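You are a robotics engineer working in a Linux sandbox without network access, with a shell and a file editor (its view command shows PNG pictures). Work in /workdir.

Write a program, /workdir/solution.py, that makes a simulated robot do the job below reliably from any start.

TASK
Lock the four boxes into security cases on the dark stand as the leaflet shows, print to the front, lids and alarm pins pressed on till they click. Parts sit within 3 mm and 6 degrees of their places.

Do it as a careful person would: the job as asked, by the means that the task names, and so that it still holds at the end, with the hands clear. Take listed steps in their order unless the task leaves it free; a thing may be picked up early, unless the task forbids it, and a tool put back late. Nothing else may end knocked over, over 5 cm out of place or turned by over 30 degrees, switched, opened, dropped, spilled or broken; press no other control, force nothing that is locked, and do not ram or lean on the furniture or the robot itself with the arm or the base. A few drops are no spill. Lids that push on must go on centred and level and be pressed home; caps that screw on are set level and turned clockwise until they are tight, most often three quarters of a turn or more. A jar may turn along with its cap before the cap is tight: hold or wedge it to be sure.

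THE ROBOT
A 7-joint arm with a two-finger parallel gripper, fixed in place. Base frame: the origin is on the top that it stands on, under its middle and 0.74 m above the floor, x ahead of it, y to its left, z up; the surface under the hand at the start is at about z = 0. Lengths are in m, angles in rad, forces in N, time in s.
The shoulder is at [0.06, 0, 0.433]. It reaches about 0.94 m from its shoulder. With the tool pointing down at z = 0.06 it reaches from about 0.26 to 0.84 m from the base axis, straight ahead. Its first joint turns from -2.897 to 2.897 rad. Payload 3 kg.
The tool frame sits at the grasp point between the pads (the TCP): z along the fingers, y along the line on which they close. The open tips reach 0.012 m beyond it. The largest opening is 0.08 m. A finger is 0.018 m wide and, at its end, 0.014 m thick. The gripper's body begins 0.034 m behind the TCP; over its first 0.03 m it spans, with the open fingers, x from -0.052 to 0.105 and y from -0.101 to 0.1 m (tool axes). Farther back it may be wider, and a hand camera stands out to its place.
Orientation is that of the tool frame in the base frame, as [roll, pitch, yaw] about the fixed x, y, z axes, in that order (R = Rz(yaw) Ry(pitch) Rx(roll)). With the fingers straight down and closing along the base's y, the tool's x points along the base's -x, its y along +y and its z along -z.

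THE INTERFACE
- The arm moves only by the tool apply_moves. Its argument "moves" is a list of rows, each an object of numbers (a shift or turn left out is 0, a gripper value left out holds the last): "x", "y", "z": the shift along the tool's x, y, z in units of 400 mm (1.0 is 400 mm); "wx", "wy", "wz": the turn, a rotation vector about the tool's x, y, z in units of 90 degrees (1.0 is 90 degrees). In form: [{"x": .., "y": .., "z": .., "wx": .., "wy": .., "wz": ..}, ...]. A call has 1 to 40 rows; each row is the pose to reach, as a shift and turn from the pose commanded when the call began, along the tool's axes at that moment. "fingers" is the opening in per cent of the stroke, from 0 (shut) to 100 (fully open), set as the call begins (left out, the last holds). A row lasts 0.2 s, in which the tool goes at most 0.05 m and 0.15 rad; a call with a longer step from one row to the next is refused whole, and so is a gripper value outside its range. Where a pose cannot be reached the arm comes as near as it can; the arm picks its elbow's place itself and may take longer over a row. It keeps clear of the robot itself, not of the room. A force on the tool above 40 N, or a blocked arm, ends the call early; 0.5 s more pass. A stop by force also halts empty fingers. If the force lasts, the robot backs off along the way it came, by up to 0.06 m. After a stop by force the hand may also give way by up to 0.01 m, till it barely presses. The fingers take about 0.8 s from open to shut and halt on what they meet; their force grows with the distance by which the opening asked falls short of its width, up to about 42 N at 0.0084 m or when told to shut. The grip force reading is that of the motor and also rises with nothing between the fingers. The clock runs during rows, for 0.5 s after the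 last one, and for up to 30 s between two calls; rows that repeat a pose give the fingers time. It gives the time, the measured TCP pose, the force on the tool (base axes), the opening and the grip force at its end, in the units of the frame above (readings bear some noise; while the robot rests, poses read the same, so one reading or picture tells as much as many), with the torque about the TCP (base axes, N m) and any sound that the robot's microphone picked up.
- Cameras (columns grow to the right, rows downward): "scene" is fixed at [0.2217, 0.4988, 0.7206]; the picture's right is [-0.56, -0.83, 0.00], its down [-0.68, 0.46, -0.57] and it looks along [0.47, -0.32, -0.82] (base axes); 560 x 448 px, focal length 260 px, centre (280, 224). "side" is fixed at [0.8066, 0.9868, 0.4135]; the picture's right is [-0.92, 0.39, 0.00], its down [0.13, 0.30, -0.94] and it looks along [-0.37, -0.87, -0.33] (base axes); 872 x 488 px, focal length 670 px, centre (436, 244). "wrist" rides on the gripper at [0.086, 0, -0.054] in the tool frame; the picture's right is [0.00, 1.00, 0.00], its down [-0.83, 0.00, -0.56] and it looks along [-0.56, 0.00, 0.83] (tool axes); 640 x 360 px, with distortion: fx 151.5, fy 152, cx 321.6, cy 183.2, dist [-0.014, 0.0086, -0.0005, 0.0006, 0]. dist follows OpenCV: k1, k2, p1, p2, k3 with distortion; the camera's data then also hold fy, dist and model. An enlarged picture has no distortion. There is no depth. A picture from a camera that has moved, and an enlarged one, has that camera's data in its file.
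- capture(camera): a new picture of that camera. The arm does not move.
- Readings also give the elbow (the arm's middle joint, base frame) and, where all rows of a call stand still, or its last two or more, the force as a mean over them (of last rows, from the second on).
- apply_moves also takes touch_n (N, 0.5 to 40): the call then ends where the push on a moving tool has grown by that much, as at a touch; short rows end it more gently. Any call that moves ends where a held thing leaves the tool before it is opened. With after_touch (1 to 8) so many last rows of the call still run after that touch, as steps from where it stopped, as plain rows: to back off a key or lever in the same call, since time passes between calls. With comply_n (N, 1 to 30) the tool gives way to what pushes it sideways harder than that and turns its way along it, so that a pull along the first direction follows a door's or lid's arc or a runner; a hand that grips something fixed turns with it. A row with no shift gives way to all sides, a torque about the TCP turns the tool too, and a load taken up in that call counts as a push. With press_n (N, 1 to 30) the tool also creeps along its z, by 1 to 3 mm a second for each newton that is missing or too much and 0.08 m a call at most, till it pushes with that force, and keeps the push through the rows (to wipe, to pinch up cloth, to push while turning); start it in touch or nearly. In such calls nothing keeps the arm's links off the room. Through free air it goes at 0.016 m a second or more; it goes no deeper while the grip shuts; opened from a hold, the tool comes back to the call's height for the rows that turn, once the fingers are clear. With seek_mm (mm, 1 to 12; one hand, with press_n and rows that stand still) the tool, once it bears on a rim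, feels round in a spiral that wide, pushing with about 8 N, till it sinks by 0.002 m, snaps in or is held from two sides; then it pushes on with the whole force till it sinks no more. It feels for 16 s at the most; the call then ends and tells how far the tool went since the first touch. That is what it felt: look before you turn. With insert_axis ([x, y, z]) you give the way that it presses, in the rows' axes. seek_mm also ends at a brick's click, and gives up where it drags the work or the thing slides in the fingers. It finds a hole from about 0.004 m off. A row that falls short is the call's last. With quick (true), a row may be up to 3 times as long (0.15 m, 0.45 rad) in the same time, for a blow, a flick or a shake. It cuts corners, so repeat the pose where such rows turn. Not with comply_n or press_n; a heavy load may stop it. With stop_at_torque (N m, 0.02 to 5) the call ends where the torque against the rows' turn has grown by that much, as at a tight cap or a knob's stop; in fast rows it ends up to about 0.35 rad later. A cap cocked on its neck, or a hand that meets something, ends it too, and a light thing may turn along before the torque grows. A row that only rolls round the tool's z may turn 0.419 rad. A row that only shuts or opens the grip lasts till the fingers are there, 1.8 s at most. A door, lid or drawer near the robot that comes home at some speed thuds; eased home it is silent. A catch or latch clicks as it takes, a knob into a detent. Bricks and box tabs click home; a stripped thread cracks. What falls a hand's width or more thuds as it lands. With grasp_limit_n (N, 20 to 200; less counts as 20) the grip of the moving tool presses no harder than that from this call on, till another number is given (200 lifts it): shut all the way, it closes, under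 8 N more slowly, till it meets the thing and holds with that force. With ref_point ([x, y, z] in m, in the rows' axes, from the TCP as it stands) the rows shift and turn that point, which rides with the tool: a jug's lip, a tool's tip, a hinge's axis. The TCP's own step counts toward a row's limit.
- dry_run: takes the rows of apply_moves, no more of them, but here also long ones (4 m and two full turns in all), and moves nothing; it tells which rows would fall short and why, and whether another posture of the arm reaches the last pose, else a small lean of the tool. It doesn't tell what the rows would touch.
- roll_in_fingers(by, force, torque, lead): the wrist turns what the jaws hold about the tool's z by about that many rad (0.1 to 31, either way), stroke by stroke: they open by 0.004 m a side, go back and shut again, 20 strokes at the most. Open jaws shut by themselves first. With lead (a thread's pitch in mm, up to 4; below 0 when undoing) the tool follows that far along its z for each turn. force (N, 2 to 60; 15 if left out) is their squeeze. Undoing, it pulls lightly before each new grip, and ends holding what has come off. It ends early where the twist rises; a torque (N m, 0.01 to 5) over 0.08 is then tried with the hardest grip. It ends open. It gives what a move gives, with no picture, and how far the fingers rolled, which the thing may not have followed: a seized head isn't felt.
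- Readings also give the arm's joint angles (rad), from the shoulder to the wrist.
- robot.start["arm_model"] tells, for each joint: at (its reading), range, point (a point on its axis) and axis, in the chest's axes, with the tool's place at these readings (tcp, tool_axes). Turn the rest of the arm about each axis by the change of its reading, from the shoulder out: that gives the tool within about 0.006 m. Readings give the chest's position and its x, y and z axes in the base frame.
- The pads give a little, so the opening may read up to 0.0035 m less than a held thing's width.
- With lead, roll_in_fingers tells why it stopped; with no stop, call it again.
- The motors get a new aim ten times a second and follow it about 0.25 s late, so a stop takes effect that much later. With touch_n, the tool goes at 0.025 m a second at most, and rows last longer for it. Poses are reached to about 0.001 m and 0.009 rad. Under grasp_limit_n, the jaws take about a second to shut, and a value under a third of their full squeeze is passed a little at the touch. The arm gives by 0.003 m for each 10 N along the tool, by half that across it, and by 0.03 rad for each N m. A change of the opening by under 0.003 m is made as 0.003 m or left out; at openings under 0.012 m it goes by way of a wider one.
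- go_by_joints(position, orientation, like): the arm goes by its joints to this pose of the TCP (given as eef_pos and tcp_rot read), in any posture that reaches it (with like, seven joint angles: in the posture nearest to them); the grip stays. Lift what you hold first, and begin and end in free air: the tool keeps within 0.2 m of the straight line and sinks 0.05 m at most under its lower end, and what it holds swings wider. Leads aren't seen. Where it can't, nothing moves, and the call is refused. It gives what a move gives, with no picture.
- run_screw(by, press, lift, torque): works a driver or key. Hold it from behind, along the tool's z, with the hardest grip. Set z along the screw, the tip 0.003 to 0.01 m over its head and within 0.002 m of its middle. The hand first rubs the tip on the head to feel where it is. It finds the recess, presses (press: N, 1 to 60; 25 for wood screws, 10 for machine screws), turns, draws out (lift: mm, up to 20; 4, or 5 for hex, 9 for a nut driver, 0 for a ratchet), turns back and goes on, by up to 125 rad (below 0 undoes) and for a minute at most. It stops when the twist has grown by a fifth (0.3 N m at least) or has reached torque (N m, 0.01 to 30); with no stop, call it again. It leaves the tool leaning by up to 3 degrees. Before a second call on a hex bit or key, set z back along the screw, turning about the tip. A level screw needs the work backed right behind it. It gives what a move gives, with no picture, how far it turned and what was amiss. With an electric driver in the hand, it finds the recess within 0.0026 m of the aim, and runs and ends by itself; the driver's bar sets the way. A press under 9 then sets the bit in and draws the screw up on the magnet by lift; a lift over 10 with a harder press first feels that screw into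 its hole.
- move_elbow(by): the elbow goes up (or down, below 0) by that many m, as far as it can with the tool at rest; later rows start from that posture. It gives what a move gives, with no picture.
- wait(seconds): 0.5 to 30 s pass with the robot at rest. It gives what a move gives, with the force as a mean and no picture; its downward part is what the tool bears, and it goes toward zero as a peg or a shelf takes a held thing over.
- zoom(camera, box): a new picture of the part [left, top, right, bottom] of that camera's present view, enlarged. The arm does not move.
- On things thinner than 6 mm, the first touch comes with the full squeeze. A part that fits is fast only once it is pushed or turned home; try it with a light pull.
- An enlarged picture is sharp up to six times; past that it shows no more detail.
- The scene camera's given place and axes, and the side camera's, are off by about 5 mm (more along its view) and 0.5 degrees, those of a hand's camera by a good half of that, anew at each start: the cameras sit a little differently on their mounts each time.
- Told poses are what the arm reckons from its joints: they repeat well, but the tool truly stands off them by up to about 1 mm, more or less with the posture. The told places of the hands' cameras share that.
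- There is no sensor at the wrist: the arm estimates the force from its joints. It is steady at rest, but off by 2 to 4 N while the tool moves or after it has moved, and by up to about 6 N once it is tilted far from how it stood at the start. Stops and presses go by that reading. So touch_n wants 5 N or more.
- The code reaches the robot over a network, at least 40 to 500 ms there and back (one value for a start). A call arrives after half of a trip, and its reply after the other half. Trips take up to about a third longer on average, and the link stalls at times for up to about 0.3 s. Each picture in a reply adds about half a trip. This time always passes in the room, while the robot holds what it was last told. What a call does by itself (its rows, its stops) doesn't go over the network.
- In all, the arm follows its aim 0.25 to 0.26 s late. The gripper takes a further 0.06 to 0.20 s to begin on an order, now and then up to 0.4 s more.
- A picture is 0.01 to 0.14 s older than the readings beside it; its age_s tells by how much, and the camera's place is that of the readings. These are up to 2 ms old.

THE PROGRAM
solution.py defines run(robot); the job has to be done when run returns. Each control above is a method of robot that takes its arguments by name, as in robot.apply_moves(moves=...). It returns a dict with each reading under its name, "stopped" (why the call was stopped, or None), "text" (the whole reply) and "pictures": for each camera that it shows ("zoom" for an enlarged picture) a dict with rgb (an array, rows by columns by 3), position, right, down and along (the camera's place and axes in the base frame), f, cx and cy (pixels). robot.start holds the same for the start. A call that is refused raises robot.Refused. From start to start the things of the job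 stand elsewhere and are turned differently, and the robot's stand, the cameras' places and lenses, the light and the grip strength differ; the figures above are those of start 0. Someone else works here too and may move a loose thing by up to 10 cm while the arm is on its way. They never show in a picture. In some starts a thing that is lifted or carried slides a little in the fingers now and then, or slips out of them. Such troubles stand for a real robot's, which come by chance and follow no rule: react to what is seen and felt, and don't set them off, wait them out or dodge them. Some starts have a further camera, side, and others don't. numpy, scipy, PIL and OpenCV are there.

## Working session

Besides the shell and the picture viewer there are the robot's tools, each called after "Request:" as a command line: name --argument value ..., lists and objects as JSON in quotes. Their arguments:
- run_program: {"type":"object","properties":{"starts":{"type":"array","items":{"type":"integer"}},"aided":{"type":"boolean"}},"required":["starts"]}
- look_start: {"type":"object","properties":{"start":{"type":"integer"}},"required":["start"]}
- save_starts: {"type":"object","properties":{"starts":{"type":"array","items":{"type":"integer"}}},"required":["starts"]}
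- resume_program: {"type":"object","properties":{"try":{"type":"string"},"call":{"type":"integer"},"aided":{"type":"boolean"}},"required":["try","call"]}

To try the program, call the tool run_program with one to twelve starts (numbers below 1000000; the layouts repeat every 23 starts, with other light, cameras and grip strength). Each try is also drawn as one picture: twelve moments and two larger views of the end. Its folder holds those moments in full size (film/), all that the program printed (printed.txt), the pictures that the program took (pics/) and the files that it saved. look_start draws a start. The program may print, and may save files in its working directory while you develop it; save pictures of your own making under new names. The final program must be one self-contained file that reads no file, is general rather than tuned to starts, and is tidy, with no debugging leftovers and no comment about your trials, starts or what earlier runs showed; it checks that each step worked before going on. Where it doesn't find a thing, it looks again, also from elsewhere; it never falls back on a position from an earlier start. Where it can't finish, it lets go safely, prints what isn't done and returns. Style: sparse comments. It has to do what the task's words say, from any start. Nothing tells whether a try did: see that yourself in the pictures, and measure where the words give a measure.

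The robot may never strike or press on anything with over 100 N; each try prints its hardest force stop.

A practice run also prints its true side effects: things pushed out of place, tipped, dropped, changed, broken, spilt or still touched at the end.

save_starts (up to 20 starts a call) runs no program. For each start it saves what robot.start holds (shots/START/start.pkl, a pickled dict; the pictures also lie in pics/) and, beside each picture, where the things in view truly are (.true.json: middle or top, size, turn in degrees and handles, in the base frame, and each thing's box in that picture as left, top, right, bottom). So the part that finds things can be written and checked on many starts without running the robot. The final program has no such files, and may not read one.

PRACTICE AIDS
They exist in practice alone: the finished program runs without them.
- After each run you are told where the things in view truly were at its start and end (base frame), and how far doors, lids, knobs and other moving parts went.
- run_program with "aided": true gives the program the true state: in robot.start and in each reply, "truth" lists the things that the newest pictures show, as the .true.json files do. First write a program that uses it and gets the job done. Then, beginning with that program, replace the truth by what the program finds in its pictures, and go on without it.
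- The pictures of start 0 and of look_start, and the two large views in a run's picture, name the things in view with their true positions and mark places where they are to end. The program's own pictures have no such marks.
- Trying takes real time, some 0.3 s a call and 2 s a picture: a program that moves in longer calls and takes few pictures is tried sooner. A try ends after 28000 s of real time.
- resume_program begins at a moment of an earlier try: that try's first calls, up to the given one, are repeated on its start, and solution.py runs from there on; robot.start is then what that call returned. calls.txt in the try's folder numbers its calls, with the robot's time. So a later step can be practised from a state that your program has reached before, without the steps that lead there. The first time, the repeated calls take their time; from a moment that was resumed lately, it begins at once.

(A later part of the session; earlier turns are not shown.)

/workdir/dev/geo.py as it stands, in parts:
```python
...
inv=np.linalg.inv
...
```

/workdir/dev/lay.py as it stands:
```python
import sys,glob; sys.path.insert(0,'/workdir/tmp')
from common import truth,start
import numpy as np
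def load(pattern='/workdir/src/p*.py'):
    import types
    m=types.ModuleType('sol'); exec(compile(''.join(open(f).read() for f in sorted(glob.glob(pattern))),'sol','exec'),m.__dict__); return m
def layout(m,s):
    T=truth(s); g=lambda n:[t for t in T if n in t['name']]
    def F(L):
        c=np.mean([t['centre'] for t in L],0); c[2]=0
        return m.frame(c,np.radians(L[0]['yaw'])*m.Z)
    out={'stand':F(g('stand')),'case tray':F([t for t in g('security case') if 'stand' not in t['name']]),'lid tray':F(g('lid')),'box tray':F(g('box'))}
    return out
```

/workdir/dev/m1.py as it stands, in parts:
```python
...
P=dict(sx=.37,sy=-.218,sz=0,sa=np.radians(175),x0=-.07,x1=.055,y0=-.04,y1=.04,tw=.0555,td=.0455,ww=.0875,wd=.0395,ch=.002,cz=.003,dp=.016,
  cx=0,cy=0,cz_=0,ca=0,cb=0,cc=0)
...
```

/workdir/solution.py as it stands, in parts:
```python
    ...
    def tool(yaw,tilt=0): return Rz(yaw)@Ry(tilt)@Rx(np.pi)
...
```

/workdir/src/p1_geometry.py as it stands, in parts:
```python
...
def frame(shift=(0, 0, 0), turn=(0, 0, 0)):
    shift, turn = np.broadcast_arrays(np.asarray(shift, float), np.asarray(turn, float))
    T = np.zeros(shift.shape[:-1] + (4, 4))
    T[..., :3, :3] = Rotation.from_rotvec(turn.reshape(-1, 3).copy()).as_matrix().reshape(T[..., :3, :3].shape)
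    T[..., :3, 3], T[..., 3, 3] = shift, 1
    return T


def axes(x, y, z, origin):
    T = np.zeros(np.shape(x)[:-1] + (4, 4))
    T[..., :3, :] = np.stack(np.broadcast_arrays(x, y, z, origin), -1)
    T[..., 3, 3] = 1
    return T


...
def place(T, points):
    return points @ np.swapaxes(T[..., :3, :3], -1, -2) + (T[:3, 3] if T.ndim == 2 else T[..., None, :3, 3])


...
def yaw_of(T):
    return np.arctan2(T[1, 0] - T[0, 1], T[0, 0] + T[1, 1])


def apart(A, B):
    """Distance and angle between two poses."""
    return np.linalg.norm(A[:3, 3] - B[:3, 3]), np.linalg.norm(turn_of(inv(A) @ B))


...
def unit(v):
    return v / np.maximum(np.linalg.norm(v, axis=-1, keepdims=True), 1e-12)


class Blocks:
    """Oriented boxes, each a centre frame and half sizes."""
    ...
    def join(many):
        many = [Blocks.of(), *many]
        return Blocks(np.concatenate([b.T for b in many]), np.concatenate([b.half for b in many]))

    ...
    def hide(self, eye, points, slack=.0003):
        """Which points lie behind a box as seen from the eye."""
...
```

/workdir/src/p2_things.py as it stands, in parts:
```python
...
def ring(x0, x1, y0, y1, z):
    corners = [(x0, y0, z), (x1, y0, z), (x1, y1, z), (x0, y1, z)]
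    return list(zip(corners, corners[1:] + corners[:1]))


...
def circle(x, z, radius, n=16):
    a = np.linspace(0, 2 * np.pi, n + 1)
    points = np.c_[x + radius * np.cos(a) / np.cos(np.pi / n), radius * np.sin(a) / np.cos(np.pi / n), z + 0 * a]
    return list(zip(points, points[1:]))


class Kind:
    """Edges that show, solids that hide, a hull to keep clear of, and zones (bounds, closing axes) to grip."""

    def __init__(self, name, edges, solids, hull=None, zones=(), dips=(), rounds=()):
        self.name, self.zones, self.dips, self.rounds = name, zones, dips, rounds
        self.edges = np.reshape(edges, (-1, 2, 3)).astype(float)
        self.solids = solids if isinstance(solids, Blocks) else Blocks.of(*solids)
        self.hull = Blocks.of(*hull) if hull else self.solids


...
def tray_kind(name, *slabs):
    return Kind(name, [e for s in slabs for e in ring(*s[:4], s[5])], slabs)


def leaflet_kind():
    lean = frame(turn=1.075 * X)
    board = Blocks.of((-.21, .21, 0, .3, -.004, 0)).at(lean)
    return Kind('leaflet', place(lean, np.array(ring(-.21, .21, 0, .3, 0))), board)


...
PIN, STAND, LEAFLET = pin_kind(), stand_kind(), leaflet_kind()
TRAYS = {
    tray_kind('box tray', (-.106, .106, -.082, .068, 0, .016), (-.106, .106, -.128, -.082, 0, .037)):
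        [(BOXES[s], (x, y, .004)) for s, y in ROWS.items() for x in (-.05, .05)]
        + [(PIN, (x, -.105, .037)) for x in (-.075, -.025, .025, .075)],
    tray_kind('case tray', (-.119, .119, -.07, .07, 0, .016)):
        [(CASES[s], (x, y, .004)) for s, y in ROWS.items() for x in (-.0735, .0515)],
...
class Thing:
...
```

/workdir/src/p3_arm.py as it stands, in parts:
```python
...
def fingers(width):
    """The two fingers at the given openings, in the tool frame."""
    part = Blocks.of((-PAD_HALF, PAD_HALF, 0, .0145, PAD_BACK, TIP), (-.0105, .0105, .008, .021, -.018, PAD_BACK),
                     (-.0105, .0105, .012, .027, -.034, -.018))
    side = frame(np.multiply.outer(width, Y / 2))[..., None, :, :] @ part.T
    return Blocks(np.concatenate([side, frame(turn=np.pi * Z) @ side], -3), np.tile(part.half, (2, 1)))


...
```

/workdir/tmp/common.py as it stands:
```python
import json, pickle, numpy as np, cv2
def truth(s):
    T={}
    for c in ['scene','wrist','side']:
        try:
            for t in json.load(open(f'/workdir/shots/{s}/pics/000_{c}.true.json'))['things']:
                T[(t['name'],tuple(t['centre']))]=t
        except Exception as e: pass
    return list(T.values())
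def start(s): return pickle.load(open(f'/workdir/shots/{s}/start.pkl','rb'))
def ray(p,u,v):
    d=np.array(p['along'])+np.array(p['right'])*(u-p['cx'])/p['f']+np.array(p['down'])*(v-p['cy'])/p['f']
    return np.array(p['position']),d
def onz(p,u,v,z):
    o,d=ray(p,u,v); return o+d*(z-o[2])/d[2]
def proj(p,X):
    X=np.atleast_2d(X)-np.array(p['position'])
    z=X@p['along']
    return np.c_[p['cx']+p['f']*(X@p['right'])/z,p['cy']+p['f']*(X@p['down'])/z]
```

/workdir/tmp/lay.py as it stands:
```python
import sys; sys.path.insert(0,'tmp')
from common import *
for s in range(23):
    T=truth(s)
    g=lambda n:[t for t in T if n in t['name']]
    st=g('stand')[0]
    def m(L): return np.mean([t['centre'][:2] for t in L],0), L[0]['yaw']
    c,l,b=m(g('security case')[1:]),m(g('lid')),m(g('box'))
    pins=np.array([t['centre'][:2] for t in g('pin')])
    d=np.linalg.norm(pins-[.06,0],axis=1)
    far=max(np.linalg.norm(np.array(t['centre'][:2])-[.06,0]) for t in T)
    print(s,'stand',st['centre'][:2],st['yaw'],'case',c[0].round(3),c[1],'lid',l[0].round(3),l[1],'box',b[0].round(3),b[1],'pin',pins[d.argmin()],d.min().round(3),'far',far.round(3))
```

View /workdir/start0/pics/000_scene.png

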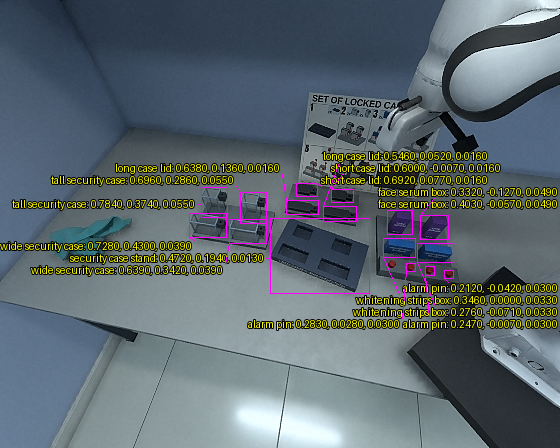

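View /workdir/start0/pics/000_side.png

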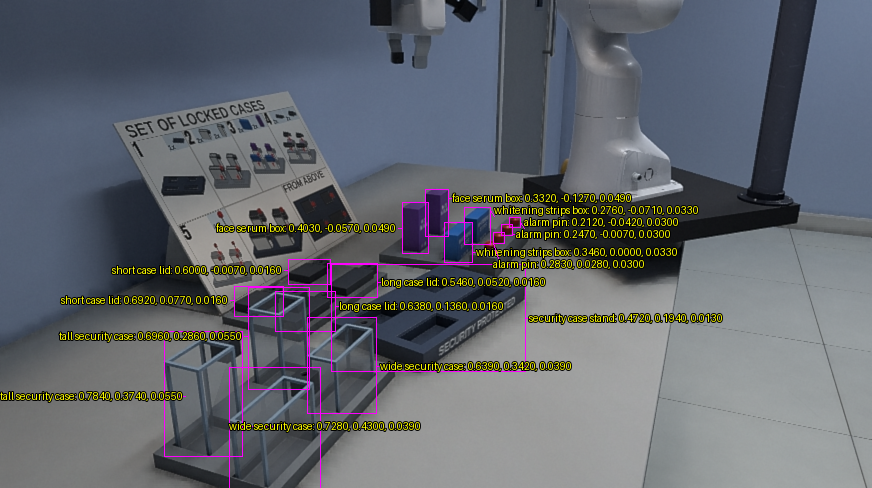

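View /workdir/start0/pics/000_wrist.png

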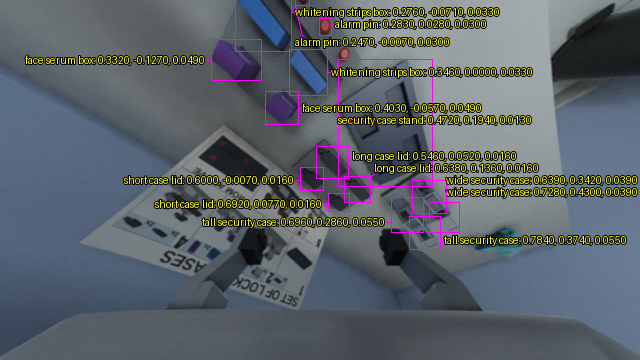

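```bash
cd /workdir && ls runs runs/004_start22 runs/004_start22/pics runs/005_start3 runs/005_start3/pics shots/3 shots/3/pics; cat runs/005_start3/printed.txt | cut -c1-600; python3 -c "
import json;d=json.load(open('shots/3/pics/000_scene.true.json'));print(d.keys());[print(t) for t in d['things']]"
```

```text
runs:
003_start0
004_start22
005_start3

runs/004_start22:
calls.txt
film
film.png
log.pkl
pics
printed.txt
solution.py

runs/004_start22/pics:
000_scene.json
000_scene.png
000_side.json
000_side.png
000_wrist.json
000_wrist.png
003_zoom.json
003_zoom.png
006_zoom.json
006_zoom.png
008_zoom.json
008_zoom.png
011_zoom.json
011_zoom.png
014_zoom.json
014_zoom.png
016_zoom.json
016_zoom.png
020_zoom.json
020_zoom.png
024_zoom.json
024_zoom.png
027_zoom.json
027_zoom.png
032_zoom.json
032_zoom.png
035_zoom.json
035_zoom.png
037_zoom.json
037_zoom.png
042_zoom.json
042_zoom.png
045_zoom.json
045_zoom.png
047_zoom.json
047_zoom.png
052_zoom.json
052_zoom.png
055_zoom.json
055_zoom.png
057_zoom.json
057_zoom.png
063_zoom.json
063_zoom.png
065_zoom.json
065_zoom.png
068_zoom.json
068_zoom.png
073_zoom.json
073_zoom.png
075_zoom.json
075_zoom.png
078_zoom.json
078_zoom.png

runs/005_start3:
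calls.txt
film
film.png
log.pkl
pics
printed.txt
solution.py

runs/005_start3/pics:
000_scene.json
000_scene.png
000_side.json
000_side.png
000_wrist.json
000_wrist.png
003_zoom.json
003_zoom.png
006_zoom.json
006_zoom.png
008_zoom.json
008_zoom.png
011_zoom.json
011_zoom.png

shots/3:
pics
start.pkl

shots/3/pics:
000_scene.json
000_scene.png
000_scene.true.json
000_side.json
000_side.png
000_side.true.json
000_wrist.json
000_wrist.png
000_wrist.true.json
go err [0.1 0.3 0.4] None [0.635, 0.211, 0.164, 2.168, -0.051, 0.77, 0.833] 3.3
time_s: 3.3
eef_pos: [0.4501, 0.4003, 0.2978]
tcp_rot: [-3.138, -0.002, -3.141]
wrist_force: [1.5, 1.8, 1.4]
ft_torque: [0.07, 0.09, -0.15]
grip_width: 0.08
gripper_force: 0.0
joint angles: [0.635, 0.211, 0.164, 2.168, -0.051, 0.77, 0.833]
elbow: [0.169, 0.098, 0.7252]
chest position: [0.0001, 0.0001, 0.433]
chest axes: [[1.0, 0.0, 0.0], [0.0, 1.0, 0.0], [0.0, 0.0, 1.0]]
go err [-0.4 -0.2  0.3] None [1.114, 0.216, -0.319, 2.173, 0.098, 0.764, 1.278] 4.8
go err [-0.3 -0.3 -0.4] None [0.401, 0.227, 0.403, 2.168, -0.129, 0.773, -0.136] 8.3
go err [-0.1  0.1 -0.3] None [-0.248, 0.435, 1.084, 2.147, -0.522, 0.853, -3.005] 13.1
go err [ 0.1 -0.4  0.5] None [-0.115, 0.049, 0.483, 2.515, -0.042, 0.583, -0.414] 17.4
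DRY 0 would fall short: row 1, 2, 3, 4 (row 1: joint 4 at its end (1 is at the shoulder); short by 0.127 m and 0.401 rad; no clear posture reaches the last pose from here; it does with the tool turned by [0.14, 0.506, 0.0] rad about the base axes) ['stopped', 'text', 'would fall short', 'truth', 'pictures']
DRY -0.3 would fall short: row 1, 2, 3, 4 (row 1: joint 2, 4 at its end (1 is at the shoulder); short by 0.051 m and 0.157 rad; no clear posture reaches the last pose from here; it does with the tool turned by [-0.122, 0.227, 0.052] rad about the base axes) ['stopped', 'text', 'would fall short', 'truth', 'pictures']
DRY -0.5 every row is in reach ['stopped', 'text', 'every row is in reach', 'truth', 'pictures']
DRY -0.7 every row is in reach ['stopped', 'text', 'every row is in reach', 'truth', 'pictures']
Traceback (most recent call last):
  File "solution.py", line 65, in run
    go(q+[0,0,.17],R,[.2,0,0,2.9,0,.3,0])
    ~~^^^^^^^^^^^^^^^^^^^^^^^^^^^^^^^^^^^
  File "solution.py", line 23, in go
    r=robot.go_by_joints(position=list(map(float,p)),orientation=list(map(float,Rot.from_matrix(R).as_euler('xyz'))),**kw); S['r']=r
Refused: it found no way there; nothing moved
dict_keys(['time_s', 'things'])
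{'name': 'security case stand', 'centre': [0.493, 0.169, 0.013], 'size': [0.26, 0.15, 0.026], 'yaw': -133.0, 'tilt': 0, 'foot_top_z': [0.0, 0.026], 'box': [255, 235, 352, 303]}
{'name': 'tall security case', 'centre': [0.778, 0.385, 0.055], 'size': [0.072, 0.04, 0.102], 'yaw': -128.0, 'tilt': 0, 'foot_top_z': [0.004, 0.106], 'box': [156, 265, 190, 305]}
{'name': 'face serum box', 'centre': [0.412, -0.054, 0.049], 'size': [0.041, 0.031, 0.089], 'yaw': -133.0, 'tilt': 0, 'foot_top_z': [0.004, 0.093], 'box': [332, 207, 350, 232]}
{'name': 'tall security case', 'centre': [0.702, 0.285, 0.055], 'size': [0.072, 0.04, 0.102], 'yaw': -128.0, 'tilt': 0, 'foot_top_z': [0.004, 0.106], 'box': [205, 246, 234, 284]}
{'name': 'face serum box', 'centre': [0.344, -0.127, 0.049], 'size': [0.041, 0.031, 0.089], 'yaw': -133.0, 'tilt': 0, 'foot_top_z': [0.004, 0.093], 'box': [353, 200, 371, 224]}
{'name': 'wide security case', 'centre': [0.714, 0.433, 0.039], 'size': [0.104, 0.034, 0.07], 'yaw': -128.0, 'tilt': 0, 'foot_top_z': [0.004, 0.074], 'box': [160, 291, 209, 334]}
{'name': 'whitening strips box', 'centre': [0.354, 0.0, 0.033], 'size': [0.073, 0.025, 0.057], 'yaw': -133.0, 'tilt': 0, 'foot_top_z': [0.004, 0.061], 'box': [343, 225, 367, 246]}
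{'name': 'wide security case', 'centre': [0.638, 0.334, 0.039], 'size': [0.104, 0.034, 0.07], 'yaw': -128.0, 'tilt': 0, 'foot_top_z': [0.004, 0.074], 'box': [212, 270, 253, 309]}
{'name': 'whitening strips box', 'centre': [0.286, -0.073, 0.033], 'size': [0.073, 0.025, 0.057], 'yaw': -133.0, 'tilt': 0, 'foot_top_z': [0.004, 0.061], 'box': [366, 217, 388, 237]}
{'name': 'short case lid', 'centre': [0.689, 0.059, 0.016], 'size': [0.072, 0.04, 0.021], 'yaw': -135.0, 'tilt': 0, 'foot_top_z': [0.005, 0.026], 'box': [248, 223, 269, 236]}
{'name': 'alarm pin', 'centre': [0.221, -0.047, 0.03], 'size': [0.019, 0.019, 0.047], 'yaw': -133.0, 'tilt': 0, 'foot_top_z': [0.006, 0.053], 'box': [393, 231, 400, 237]}
{'name': 'short case lid', 'centre': [0.6, -0.029, 0.016], 'size': [0.072, 0.04, 0.021], 'yaw': -135.0, 'tilt': 0, 'foot_top_z': [0.005, 0.026], 'box': [279, 215, 299, 227]}
{'name': 'alarm pin', 'centre': [0.255, -0.01, 0.03], 'size': [0.019, 0.019, 0.047], 'yaw': -133.0, 'tilt': 0, 'foot_top_z': [0.006, 0.053], 'box': [382, 236, 389, 242]}
{'name': 'long case lid', 'centre': [0.632, 0.116, 0.016], 'size': [0.104, 0.034, 0.021], 'yaw': -135.0, 'tilt': 0, 'foot_top_z': [0.005, 0.026], 'box': [252, 235, 282, 251]}
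{'name': 'alarm pin', 'centre': [0.289, 0.026, 0.03], 'size': [0.019, 0.019, 0.047], 'yaw': -133.0, 'tilt': 0, 'foot_top_z': [0.006, 0.053], 'box': [372, 240, 378, 247]}
{'name': 'long case lid', 'centre': [0.544, 0.027, 0.016], 'size': [0.104, 0.034, 0.021], 'yaw': -135.0, 'tilt': 0, 'foot_top_z': [0.005, 0.026], 'box': [285, 225, 313, 240]}
```

```bash
cd /workdir && cat > src/p5_sight.py <<'EOF'


# ---------------------------------------------------------------- fitting edges in pictures

class View:
    """An enlarged, hence undistorted, picture and the pose of its camera."""

    def __init__(self, picture, correction):
        u, _, v = np.linalg.svd(np.c_[picture['right'], picture['down'], picture['along']])
        self.T = axes(*(u @ v).T, picture['position']) @ correction
        self.rgb, self.f = picture['rgb'], picture['f']
        self.centre = np.array([picture['cx'], picture['cy']]) - .5
        self.image = cv2.GaussianBlur(np.sqrt(self.rgb.astype(np.float32) + 12), (0, 0), .9)
        self.field, self.noise = edge_field(self.image)

    def pixels(self, local):
        return self.centre + self.f * local[..., :2] / np.maximum(local[..., 2:], 1e-3)

    def project(self, T, points):
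        return self.pixels(place(inv(self.T) @ T, points))

    def holds(self, uv, margin=4):
        return ((uv > margin) & (uv < np.array(self.rgb.shape[1::-1]) - 1 - margin)).all(-1)

    def edges_near(self, uv, along, reach):
        """The likeliest edge across each point: its offset in pixels, and a weight."""
        normal, steps = along @ [[0, 1], [-1, 0]], np.arange(-reach - 1, reach + 1.01, .5)
        line = uv[:, None] + steps[:, None] * normal[:, None]
        profile = np.mean([read(self.image, line + k * along[:, None], cv2.INTER_CUBIC) for k in (-3, -1.5, 0, 1.5, 3)], 0)
        slope = np.linalg.norm(profile[:, 2:] - profile[:, :-2], axis=2) / self.noise
        before, at, after, steps = slope[:, :-2], slope[:, 1:-1], slope[:, 2:], steps[2:-2]
        merit = ((at >= after) & (at > before)) * at / (at + 4) * np.exp(-(steps / reach) ** 2)
        k = np.arange(len(uv)), merit.argmax(1)
        between = (before[k] - after[k]) / np.minimum(before[k] - 2 * at[k] + after[k], -1e-6) / 4
        return steps[k[1]] + between.clip(-.5, .5), normal, (merit[k] > 0) * at[k] ** 2 / (at[k] ** 2 + 9)


def read(image, uv, how=cv2.INTER_LINEAR):
    uv = uv.astype(np.float32)
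    return cv2.remap(image, uv[..., 0], uv[..., 1], how, borderMode=cv2.BORDER_REPLICATE)


def edge_field(image):
    """Edge directions as vectors at the doubled angle, of a length up to 1, and the level of the grain."""
    gy, gx = np.gradient(image, axis=(0, 1))
    tensor = cv2.GaussianBlur(np.dstack([dot(gx, gx) - dot(gy, gy), 2 * dot(gx, gy), dot(gx, gx) + dot(gy, gy)]), (0, 0), .7)
    noise = max(np.sqrt(np.quantile(tensor[..., 2], .35)), .012)
    return tensor[..., :2] / (tensor[..., 2:] + 9 * noise ** 2), noise


def doubled(along):
    return np.stack([along[..., 1] ** 2 - along[..., 0] ** 2, -2 * along[..., 0] * along[..., 1]], -1)


def outline(kind, eye, step):
    """Points on the edges of a thing that face the eye, and their directions, all in the thing's frame."""
    side = unit(np.cross(Z, eye))
    limbs = [[z * Z + r * s * side for z, r in pair] for line in kind.rounds for pair in zip(line, line[1:]) for s in (1, -1)]
    edges = np.concatenate([kind.edges, np.reshape(limbs, (-1, 2, 3))])
    run = edges[:, 1] - edges[:, 0]
    counts = np.maximum(np.linalg.norm(run, axis=1) // step, 1).astype(int)
    which = np.repeat(np.arange(len(edges)), counts)
    points = edges[which, 0] + run[which] * np.concatenate([(np.arange(n) + .5) / n for n in counts])[:, None]
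    seen = ~kind.solids.hide(eye, points)
    return points[seen], unit(run[which][seen])


class Sighting:
    """The edge points of a thing that a view should show."""

    def __init__(self, view, kind, T, hiders):
        eye = place(inv(T), view.T[:3, 3])
        points, ways = outline(kind, eye, max(.001, 4 * np.linalg.norm(eye) / view.f))
        seen = view.holds(view.project(T, points)) & ~hiders.hide(view.T[:3, 3], place(T, points))
        self.view, self.points, self.ways = view, points[seen], ways[seen]
        self.share = seen.mean() if seen.sum() >= 12 else 0

    def trace(self, T):
        uv = self.view.project(T, self.points)
        return uv, unit(self.view.project(T, self.points + 1e-4 * self.ways) - uv)

    def score(self, T):
        """How well the picture's edges lie along the thing's: near 0 by chance, 1 at best."""
        if not self.share:
            return 0
        uv, along = self.trace(T)
        return dot(read(self.view.field, uv), doubled(along)).mean()


def adjust(sightings, poses, sigma, x, reaches=(3, 2, 1.5)):
    """Refines the parameters x, where poses(x) gives a pose for each sighting and sigma their prior spread."""
    for reach in reaches:
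        rows = []
        nudged = [poses(x + dx) for dx in 1e-5 * np.eye(len(x))]
        for k, (s, T) in enumerate(zip(sightings, poses(x))):
            uv, along = s.trace(T)
            offset, normal, weight = s.view.edges_near(uv, along, reach)
            moved = s.view.project(np.array([n[k] for n in nudged]), s.points)
            rows.append((dot(moved - uv, normal).T / 1e-5, offset, weight))
        J, offset, weight = map(np.concatenate, zip(*rows))
        step = np.zeros(len(x))
        for _ in range(6):
            w = weight / (1 + ((J @ step - offset) / (.3 * reach)) ** 2) / 2
            step = np.linalg.solve(J.T @ (J * w[:, None]) + np.diag(sigma ** -2), J.T @ (w * offset) - x / sigma ** 2)
        x = x + step
    return x


def locate(view, kind, T, spread, hiders, pivot=None):
    """Best pose of a thing near T and its score; spread bounds the shifts and turns in the pivot's axes."""
    pivot, spread = T if pivot is None else pivot, np.array(spread)
    rest = inv(pivot) @ T

    def pose(x):
        return pivot @ frame(x[..., :3], x[..., 3:]) @ rest

    first = Sighting(view, kind, T, hiders)
    if not first.share:
        return T, 0
    thin = slice(None, None, len(first.points) // 250 + 1)
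    points, (uv, along) = first.points[thin], (a[thin] for a in first.trace(T))
    travel = np.linalg.norm(view.project(pose(np.diag(spread)), points) - uv, axis=-1).mean(1)
    grain = next(g for g in 2.5 * 1.15 ** np.arange(40) if np.prod(2 * (travel // g) + 1) < 5000)
    grid = [np.arange(-n, n + 1) * s / (n + .5) for n, s in zip(travel // grain, spread)]
    grid = np.stack(np.meshgrid(*grid), -1).reshape(-1, 6)
    field = cv2.GaussianBlur(view.field, (0, 0), .35 * grain)
    merit = dot(read(field, view.project(pose(grid), points)), doubled(along)).mean(1)
    found = []
    for _ in range(3):
        x = grid[merit.argmax()]
        merit[np.linalg.norm((grid - x) / spread * travel, axis=1) < 2.2 * grain] = -1
        sighting = Sighting(view, kind, pose(x), hiders)
        if sighting.share:
            x = adjust([sighting], lambda x: [pose(x)], spread / 2, x, (grain, 2, 1.5))
            found.append((pose(x), sighting.score(pose(x))))
    return max(found, key=lambda f: f[1], default=(T, 0))


def search(view, items, centre, radius, yaws, cell=.003):
    """Likely level poses of a group of (kind, pose) within the radius of the centre, best first."""
    n, rim = int(radius / cell), int(.26 / cell)
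    ticks = np.arange(-n - rim, n + rim + 1) * cell
    ground = np.stack(np.broadcast_arrays(ticks[None] + centre[0], ticks[:, None] + centre[1], 0), -1)
    sharp = view.f * cell / np.linalg.norm(view.T[:3, 3] - centre * (1, 1, 0))
    image, fields = cv2.GaussianBlur(view.image, (0, 0), max(.3 * sharp, .3)), {}

    def field(level):
        if level not in fields:
            uv = view.project(np.eye(4), ground + level * Z)
            fields[level] = edge_field(read(image, uv))[0] * view.holds(uv)[..., None].astype(np.float32)
        return fields[level]

    found = []
    for yaw in yaws:
        total, count = np.zeros((2 * n + 1, 2 * n + 1), np.float32), 0
        for kind, T in items:
            T = frame(centre * (1, 1, 0), yaw * Z) @ T
            points, ways = outline(kind, place(inv(T), view.T[:3, 3]), 3 * cell)
            points, ways = place(T, points), ways @ T[:3, :3].T
            top = (np.abs(ways[:, 2]) < .1) & (points[:, 2] > points[:, 2].max() - kind.depth)
            for point, way in zip(points[top], doubled(ways[top]).astype(np.float32)):
                i, j = np.round((point - centre)[:2] / cell).astype(int) + rim
                total += field(round(point[2] / .004) * .004)[j:j + 2 * n + 1, i:i + 2 * n + 1] @ way
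            count += top.sum()
        j, i = np.unravel_index(total.argmax(), total.shape)
        found.append((total[j, i] / count, frame(ground[j + rim, i + rim], yaw * Z)))
    best = []
    for merit, T in sorted(found, key=lambda f: -f[0]):
        if all(apart(T, B)[0] > .015 or apart(T, B)[1] > .3 for B in best):
            best.append(T)
    return best[:4]
EOF
cat > dev/show.py <<'EOF'
import numpy as np, cv2
def overlay(m,view,items,hiders=None,S=2,crop=None,gam=.6):
    im=cv2.resize((255*(view.rgb/255.)**gam).astype(np.uint8),None,fx=S,fy=S,interpolation=cv2.INTER_CUBIC)
    for it in items:
        kind,T=it[:2]; h=it[2] if len(it)>2 else (hiders or m.Blocks.of())
        s=m.Sighting(view,kind,T,h)
        for u in (view.project(T,s.points)+.5)*S-.5:
            cv2.circle(im,tuple(int(a*16) for a in u),14,(255,255,0),-1,cv2.LINE_AA,4)
    return im
def sheet(ims,path,n=2):
    h=max(i.shape[0] for i in ims); w=max(i.shape[1] for i in ims)
    ims=[cv2.copyMakeBorder(i,0,h-i.shape[0],0,w-i.shape[1],0) for i in ims]
    while len(ims)%n: ims.append(np.zeros_like(ims[0]))
    cv2.imwrite(path,np.vstack([np.hstack(ims[i:i+n]) for i in range(0,len(ims),n)])[...,::-1])
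def label(im,t):
    im=np.ascontiguousarray(im); cv2.putText(im,t,(4,16),cv2.FONT_HERSHEY_SIMPLEX,.5,(0,0,0),3,cv2.LINE_AA); cv2.putText(im,t,(4,16),cv2.FONT_HERSHEY_SIMPLEX,.5,(0,255,0),1,cv2.LINE_AA); return im
EOF
cat > dev/v1.py <<'EOF'
from lay import *
from show import *
import pickle,time
m=load(); globals().update({k:v for k,v in m.__dict__.items() if not k.startswith('__')})
L=pickle.load(open('../runs/004_start22/log.pkl','rb')); P=pickle.load(open('P1.pkl','rb'))
print(P)
for l in L: print(l['name'],l['pic']['f'],l['reading']['grip_width'],np.round(l['reading']['eef_pos'],3))
EOF
cd dev && python3 v1.py; cat m4.py | head -40
```

```text
{'sx': np.float64(0.37047217120689135), 'sy': np.float64(-0.2176258263328363), 'sz': np.float64(-0.00042821615389507613), 'sa': np.float64(3.059841707580284), 'x0': np.float64(-0.06989655654542028), 'x1': np.float64(0.055063133905740795), 'y0': np.float64(-0.039965466903322255), 'y1': np.float64(0.039975234629743034), 'tw': np.float64(0.05546821136376028), 'td': np.float64(0.045474965436655315), 'ww': np.float64(0.08755279864688141), 'wd': np.float64(0.03950583291438929), 'ch': np.float64(0.002054577108803485), 'cz': np.float64(0.0029286483710180356), 'dp': np.float64(0.017362859506041578), 'cx': np.float64(0.0032218344450361514), 'cy': np.float64(-3.7455385751712053e-05), 'cz_': np.float64(-0.002990991561026811), 'ca': np.float64(-0.002774774447243561), 'cb': np.float64(-0.00785732164985665), 'cc': np.float64(0.0005690881690382871), 'v0x': np.float64(3.9079998076949345e-05), 'v0y': np.float64(-1.4116847161043515e-05), 'v0z': np.float64(8.17744584573309e-05), 'v0a': np.float64(-0.0003190138651330864), 'v0b': np.float64(-4.370685393120577e-05), 'v0c': np.float64(0.0003243301962768022), 'v1x': np.float64(3.224560464599964e-05),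 'v1y': np.float64(-6.204645036146139e-05), 'v1z': np.float64(0.0001332923044640077), 'v1a': np.float64(0.0001337876831740099), 'v1b': np.float64(-0.0004074818815743476), 'v1c': np.float64(-0.00025133040517155095), 'v2x': np.float64(-8.008434212256612e-05), 'v2y': np.float64(8.642202432101915e-05), 'v2z': np.float64(-4.059985942750785e-05), 'v2a': np.float64(0.00019610852741672644), 'v2b': np.float64(-0.0002597308181504462), 'v2c': np.float64(-0.00016077840797574662), 'v3x': np.float64(0.00014673292190411598), 'v3y': np.float64(-4.6345086272647986e-05), 'v3z': np.float64(-9.374729005363775e-05), 'v3a': np.float64(0.0003704014021309297), 'v3b': np.float64(0.0004944480205192344), 'v3c': np.float64(0.0004335703260129224), 'v4x': np.float64(-0.00014676917086929266), 'v4y': np.float64(-0.00010039346730297892), 'v4z': np.float64(3.4338330456603964e-05), 'v4a': np.float64(-0.00027299690649779253), 'v4b': np.float64(0.0002552711496073551), 'v4c': np.float64(6.428650290764001e-05), 'v5x': np.float64(6.72935154475275e-06), 'v5y': np.float64(0.00013730533808973313), 'v5z': np.float64(-0.00011508532663375132), 'v5a': np.float64(-9.02386129886748e-05), 'v5b': np.float64(2.759554901974805e-06), 'v5c': np.float64(-0.00040278846713263553), 'v6x': 0, 'v6y': 0, 'v6z': 0, 'v6a': 0, 'v6b': 0, 'v6c': 0, 'v7x': 0, 'v7y': 0, 'v7z': 0, 'v7a': 0, 'v7b': 0, 'v7c': 0, 'v8x': 0, 'v8y': 0, 'v8z': 0, 'v8a': 0, 'v8b': 0, 'v8c': 0, 'v9x': 0, 'v9y': 0, 'v9z': 0, 'v9a': 0, 'v9b': 0, 'v9c': 0, 'v10x': 0, 'v10y': 0, 'v10z': 0, 'v10a': 0, 'v10b': 0, 'v10c': 0, 'v11x': 0, 'v11y': 0, 'v11z': 0, 'v11a': 0, 'v11b': 0, 'v11c': 0, 'v12x': 0, 'v12y': 0, 'v12z': 0, 'v12a': 0, 'v12b': 0, 'v12c': 0, 'v13x': 0, 'v13y': 0, 'v13z': 0, 'v13a': 0, 'v13b': 0, 'v13c': 0, 'v14x': 0, 'v14y': 0, 'v14z': 0, 'v14a': 0, 'v14b': 0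, 'v14c': 0, 'v15x': 0, 'v15y': 0, 'v15z': 0, 'v15a': 0, 'v15b': 0, 'v15c': 0, 'v16x': 0, 'v16y': 0, 'v16z': 0, 'v16a': 0, 'v16b': 0, 'v16c': 0, 'v17x': 0, 'v17y': 0, 'v17z': 0, 'v17a': 0, 'v17b': 0, 'v17c': 0, 'v18x': 0, 'v18y': 0, 'v18z': 0, 'v18a': 0, 'v18b': 0, 'v18c': 0, 'v19x': 0, 'v19y': 0, 'v19z': 0, 'v19a': 0, 'v19b': 0, 'v19c': 0, 'v20x': 0, 'v20y': 0, 'v20z': 0, 'v20a': 0, 'v20b': 0, 'v20c': 0, 'v21x': 0, 'v21y': 0, 'v21z': 0, 'v21a': 0, 'v21b': 0, 'v21c': 0, 'v22x': 0, 'v22y': 0, 'v22z': 0, 'v22a': 0, 'v22b': 0, 'v22c': 0, 'v23x': 0, 'v23y': 0, 'v23z': 0, 'v23a': 0, 'v23b': 0, 'v23c': 0}
stand 301.2 0.0801 [ 0.37  -0.218  0.175]
stand 301.0 0.0801 [ 0.37  -0.218  0.176]
stand 301.2 0.0801 [ 0.37  -0.218  0.176]
pocket 451.3 0.0801 [ 0.432 -0.189  0.086]
pocket 450.9 0.0801 [ 0.433 -0.188  0.086]
pocket 451.3 0.0801 [ 0.433 -0.188  0.086]
fing 450.9 0.0801 [ 0.432 -0.188  0.086]
fing 450.9 0.0399 [ 0.432 -0.188  0.086]
fing 450.9 0.0081 [ 0.433 -0.188  0.086]
long case lid 451.3 0.0801 [ 0.305 -0.365  0.077]
long case lid 451.3 0.0801 [ 0.304 -0.365  0.076]
long case lid 451.3 0.0801 [ 0.304 -0.365  0.076]
tall security 451.3 0.0801 [ 0.593 -0.29   0.146]
tall security 450.9 0.0801 [ 0.594 -0.29   0.146]
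tall security 450.9 0.0801 [ 0.594 -0.29   0.146]
wide security 451.3 0.0801 [ 0.593 -0.209  0.149]
wide security 451.3 0.0801 [ 0.594 -0.21   0.15 ]
wide security 451.3 0.0801 [ 0.594 -0.211  0.148]
serum 602.7 0.0801 [ 0.152 -0.324  0.143]
serum 602.7 0.0801 [ 0.151 -0.324  0.143]
serum 602.7 0.0801 [ 0.151 -0.324  0.143]
whitening 527.2 0.0801 [ 0.146 -0.244  0.131]
whitening 526.7 0.0801 [ 0.146 -0.244  0.131]
whitening 526.7 0.0801 [ 0.146 -0.244  0.131]
from geo import *
from m1 import V,cam
import m1
P=pickle.load(open('P1.pkl','rb'))
D=dict(fx=.009,fy=.009,fz0=-.0045,fz1=.0107,gy=.0078,bx=.009,oy=.0142,fx1=.009,fy1=.009)
P.update(D)
def fing(P,w):
    E=[]
    for s in (1,-1):
        y=lambda d:s*(w/2+d)
        E+=[((P['fx'],y(P['fy']),-.0035),(P['fx'],y(P['fy1']),.009)),
            ((P['fx'],y(.001),P['fz0']),(P['fx'],y(.007),P['fz0'])),
            ((.008,y(P['gy']),P['fz0']),(-.008,y(P['gy']),P['fz0'])),
            ((-P['bx'],y(.001),P['fz0']),(-P['bx'],y(.007),P['fz0'])),
            ((P['fx'],y(.0098),P['fz1']),(P['fx'],y(.0132),P['fz1'])),
            ((P['fx'],y(P['oy']),-.0035),(P['fx'],y(P['oy']),.009))]
    return E
def scene(P):
    out=m1.scene(P)
    for i in (6,7,8):
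        Q=dict(P); Q.update({f'v{i}{a}':0 for a in 'xyzabc'})
        out.append((V[i],cam(Q,i),[(V[i].tool,fing(P,V[i].w))],[]))
    return out
sig=dict(sx=.002,sy=.002,sz=.001,sa=.02,cx=.004,cy=.004,cz_=.004,ca=.006,cb=.006,cc=.006)
for i in range(6):
    for a in 'xyzabc': sig[f'v{i}{a}']=.0002 if a in 'xyz' else .0007
sig.update({k:.001 for k in D if k!='fx1'})
P,sd=adjust(P,sig,scene,[3,2,2],step=.0007)
print({k:(float(round(P[k]*1e3,2)),float(round(sd[k]*1e3,2))) for k in sig if k[0]!='v'})
```

```bash
cd /workdir && python3 - <<'EOF'
import re
s=open('src/p2_things.py').read()
s=s.replace("zones=(), dips=(), rounds=()):\n        self.name, self.zones, self.dips, self.rounds = name, zones, dips, rounds",
"zones=(), dips=(), rounds=(), depth=.002):\n        self.name, self.zones, self.dips, self.rounds, self.depth = name, zones, dips, rounds, depth")
s=s.replace("for e in ring(*s[:4], s[5])], slabs)","for e in ring(*s[:4], s[5])], slabs, depth=1)")
s=s.replace("ring(-.21, .21, 0, .3, 0))), board)","ring(-.21, .21, 0, .3, 0))), board, depth=1)")
open('src/p2_things.py','w').write(s)
EOF
cat >> src/p5_sight.py <<'EOF'


def finger_marks(width):
    """The edges of the pads that the hand camera sees, in the tool frame."""
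    near, far, back, tip = .0094, -.0079, PAD_BACK, .0107
    marks = np.array([((near, .0093, -.0035), (near, .0093, .009)), ((near, .01425, -.0035), (near, .01425, .009)),
                      ((near, .001, back), (near, .007, back)), ((far, .001, back), (far, .007, back)),
                      ((.008, .0081, back), (-.008, .0081, back)), ((near, .0098, tip), (near, .0132, tip))]) + width / 2 * Y
    return Kind('fingers', np.concatenate([marks, marks * (1, -1, 1)]), [])
EOF
cat > dev/v1.py <<'EOF'
from lay import *
from show import *
import pickle,time
m=load(); globals().update({k:v for k,v in m.__dict__.items() if not k.startswith('__')})
L=pickle.load(open('../runs/004_start22/log.pkl','rb')); P=pickle.load(open('P1.pkl','rb'))
C=frame([P['cx'],P['cy'],P['cz_']],[P['ca'],P['cb'],P['cc']])
import inspect; print(open('m1.py').read()[:900])
lay=layout(m,22); things=[Thing(STAND,lay['stand'])]
for tr,items in TRAYS.items():
    things.append(Thing(tr,lay[tr.name])); things+=[Thing(k,lay[tr.name]@frame(p)) for k,p in items]
rng=np.random.default_rng(0); ims=[]
for i,l in enumerate(L):
    if l['name']=='fing': continue
    r=l['reading']; tool=frame(r['eef_pos'],Rotation.from_euler('xyz',r['tcp_rot']).as_rotvec())
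    v=View(l['pic'],C)
    cand=[t for t in things if 'tray' not in t.kind.name and (t.kind is STAND)==(i<6)]
    t=min(cand,key=lambda t:np.linalg.norm((t.T[:3,3]-tool[:3,3])[:2]))
    hid=Blocks.join([fingers(np.array(r['grip_width'])).at(tool)]+[o.kind.solids.at(o.T) for o in things if o is not t])
    out=[]; t0=time.time()
    for k in range(8):
        d=rng.uniform(-1,1,6)*[.005,.005,0,0,0,.06]
        T,s=locate(v,t.kind,t.T@frame(d[:3],d[3:]),(.007,.007,.001,.003,.003,.09),hid)
        D=inv(t.T)@T; out.append(np.r_[D[:3,3]*1e3,yaw_of(D)*1e3,s])
    out=np.array(out); print(i,t.kind.name,np.median(out,0).round(2),np.ptp(out,axis=0).round(2),round((time.time()-t0)/8,2),round(v.noise,3))
    if i%3==0: ims.append(overlay(m,v,[(t.kind,T,hid)],S=1))
sheet(ims,'../tmp/a.png',2)
EOF
cd dev && python3 v1.py
```

```text
from geo import *
L=pickle.load(open('../runs/004_start22/log.pkl','rb'))
V=[View(l['pic'],l['reading']) for l in L]
P=dict(sx=.37,sy=-.218,sz=0,sa=np.radians(175),x0=-.07,x1=.055,y0=-.04,y1=.04,tw=.0555,td=.0455,ww=.0875,wd=.0395,ch=.002,cz=.003,dp=.016,
  cx=0,cy=0,cz_=0,ca=0,cb=0,cc=0)
for i in range(len(V)):
    for a in 'xyzabc': P[f'v{i}{a}']=0
def cam(P,i): return V[i].T@pose([P['cx']+P[f'v{i}x'],P['cy']+P[f'v{i}y'],P['cz_']+P[f'v{i}z']],[P['ca']+P[f'v{i}a'],P['cb']+P[f'v{i}b'],P['cc']+P[f'v{i}c']])
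full=False
def stand(P):
    E=cuboid(-.13,.13,-.075,.075,0,.026)[4:]; S=[]
    for x in (P['x0'],P['x1']):
        for y,w,d in ((P['y0'],P['ww'],P['wd']),(P['y1'],P['tw'],P['td'])):
            E+=ring(x-w/2,x+w/2,y-d/2,y+d/2,.026); c=P['ch']
            if full:
                E+=ring(x-w/2+c,x+w/2-c,y-d/2+c,y+d/2-c,.026-P['cz'])+ring(x-w/2+c,x+w/2-c,y-d/2+c,y+d/2-c,.026-P['dp'])
 
0 stand [ 3.5  -0.36 -0.51  5.99  0.15] [12.12  0.07  0.08  0.2   0.03] 0.1 0.06
1 stand [-0.29 -0.48 -0.34  5.33  0.13] [7.01 0.26 0.43 2.24 0.06] 0.1 0.069
2 stand [ 2.84 -0.42 -0.67  5.26  0.15] [6.99 0.15 0.31 0.11 0.01] 0.1 0.075
3 stand [-0.55 -0.19 -0.44  5.48  0.02] [0.01 0.   0.01 0.07 0.  ] 0.2 0.072
4 stand [-0.17 -0.4  -0.28  4.9   0.12] [0.04 0.05 0.05 0.13 0.  ] 0.2 0.077
5 stand [-0.27 -0.57 -0.54  4.27  0.03] [0.17 0.04 0.08 2.31 0.  ] 0.17 0.086
9 wide lid [-0.25 -0.12 -0.02  0.24  0.06] [1.5  0.13 0.26 2.97 0.05] 0.07 0.077
10 wide lid [-1.53 -0.19 -0.45 -0.81  0.07] [3.35 0.62 0.81 2.38 0.05] 0.08 0.079
11 wide lid [ 1.33 -0.1  -0.55  0.8   0.11] [2.24 0.28 0.25 6.42 0.06] 0.08 0.074
12 tall case [-0.32 -0.23 -0.59 -1.35  0.26] [3.44 0.35 2.57 2.5  0.03] 0.12 0.065
13 tall case [-0.52 -0.29 -0.14 -0.09  0.11] [0.03 0.03 0.04 0.3  0.  ] 0.12 0.074
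14 tall case [-0.28 -0.12 -0.25 -0.46  0.09] [0.02 0.01 0.01 0.15 0.  ] 0.12 0.066
15 wide case [-3.16 -0.25  0.25 -3.63  0.26] [ 5.84  0.09  0.71 13.66  0.04] 0.12 0.06
16 wide case [-0.43 -0.19 -0.33 -0.89  0.08] [4.160e+00 1.060e+00 7.300e-01 3.024e+01 1.000e-02] 0.11 0.061
17 wide case [-0.44 -0.43 -0.19 -0.32  0.05] [0.01 0.01 0.01 0.16 0.  ] 0.11 0.068
18 tall box [ 0.44  0.45  0.19 -5.23  0.25] [0.76 0.09 0.43 2.79 0.06] 0.06 0.069
19 tall box [  0.17   0.25  -0.48 -17.92   0.15] [ 0.18  0.19  1.33 21.9   0.03] 0.05 0.073
20 tall box [ 0.01  0.58 -0.71 -8.19  0.12] [1.700e-01 1.200e-01 1.130e+00 1.133e+01 1.000e-02] 0.05 0.066
21 wide box [ 2.27  0.47  0.17 -1.35  0.4 ] [ 3.36  0.31  0.39 16.35  0.06] 0.05 0.076
22 wide box [-0.41  0.33 -0.29 -9.97  0.05] [0.01 0.02 0.02 0.3  0.  ] 0.05 0.082
23 wide box [ 1.1  -0.1   0.45 -1.93  0.04] [1.860e+00 5.600e-01 8.500e-01 2.428e+01 1.000e-02] 0.05 0.076
```

```bash
cd /workdir && python3 - <<'EOF'
s=open('src/p5_sight.py').read()
s=s.replace("""    uv = uv.astype(np.float32)
    return cv2.remap(image, uv[..., 0], uv[..., 1], how, borderMode=cv2.BORDER_REPLICATE)""",
"""    table = uv.reshape(len(uv), -1, 2).astype(np.float32)
    return cv2.remap(image, table, None, how, borderMode=cv2.BORDER_REPLICATE).reshape(uv.shape[:-1] + (-1,))""")
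open('src/p5_sight.py','w').write(s)
EOF
cd dev && sed -i '/import inspect/d' v1.py && sed -i 's/^rng=np/np.set_printoptions(suppress=True,linewidth=200); rng=np/' v1.py && python3 v1.py
```

```text
0 stand [-0.25 -0.38 -0.47  6.13  0.86] [0.01 0.   0.01 0.03 0.  ] 0.06 0.06
1 stand [-0.29 -0.52 -0.41  5.3   0.85] [0.01 0.01 0.01 0.09 0.  ] 0.06 0.069
2 stand [-0.53 -0.48 -0.58  5.34  0.85] [0.01 0.06 0.03 0.55 0.  ] 0.06 0.075
3 stand [-0.55 -0.19 -0.44  5.48  0.72] [0.01 0.01 0.   0.12 0.  ] 0.15 0.072
4 stand [-0.16 -0.38 -0.26  4.87  0.75] [0.05 0.05 0.06 0.11 0.  ] 0.16 0.077
5 stand [-0.26 -0.57 -0.53  4.34  0.63] [0.01 0.02 0.01 0.16 0.  ] 0.13 0.086
9 wide lid [-0.26 -0.12 -0.03  0.18  0.71] [0.01 0.   0.01 0.19 0.01] 0.05 0.077
10 wide lid [-0.44 -0.08 -0.33 -2.71  0.61] [0.34 0.22 0.29 0.52 0.  ] 0.06 0.079
11 wide lid [-0.25 -0.17 -0.41  0.45  0.72] [0.01 0.01 0.01 2.69 0.  ] 0.06 0.074
12 tall case [-0.31 -0.24 -0.59 -1.32  0.72] [0.04 0.01 0.02 0.62 0.01] 0.07 0.065
13 tall case [-0.51 -0.29 -0.14 -0.06  0.64] [0.02 0.02 0.01 0.14 0.  ] 0.08 0.074
14 tall case [-0.28 -0.12 -0.25 -0.46  0.64] [0.02 0.01 0.01 0.15 0.01] 0.07 0.066
15 wide case [-0.24 -0.23 -0.08  0.04  0.64] [0.05 0.02 0.03 0.99 0.01] 0.07 0.06
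16 wide case [-0.42 -0.19 -0.33 -0.89  0.77] [0.01 0.01 0.02 0.1  0.  ] 0.07 0.061
17 wide case [-0.44 -0.43 -0.19 -0.32  0.62] [0.01 0.01 0.01 0.16 0.  ] 0.06 0.068
18 tall box [ 0.46  0.44  0.19 -4.74  0.86] [0.06 0.02 0.06 1.45 0.  ] 0.05 0.069
19 tall box [ 0.14  0.42 -0.43  3.51  0.69] [ 0.09  0.25  0.19 30.72  0.03] 0.04 0.073
20 tall box [ 0.01  0.58 -0.71 -7.74  0.69] [0.02 0.02 0.01 3.25 0.01] 0.04 0.066
21 wide box [ 0.22  0.36  0.45 -6.71  0.88] [0.03 0.01 0.03 0.17 0.  ] 0.04 0.076
22 wide box [-0.41  0.33 -0.29 -9.97  0.75] [0.01 0.02 0.02 0.3  0.  ] 0.05 0.082
23 wide box [-0.18  0.35 -0.28 -5.24  0.77] [0.02 0.04 0.06 0.64 0.  ] 0.05 0.076
```

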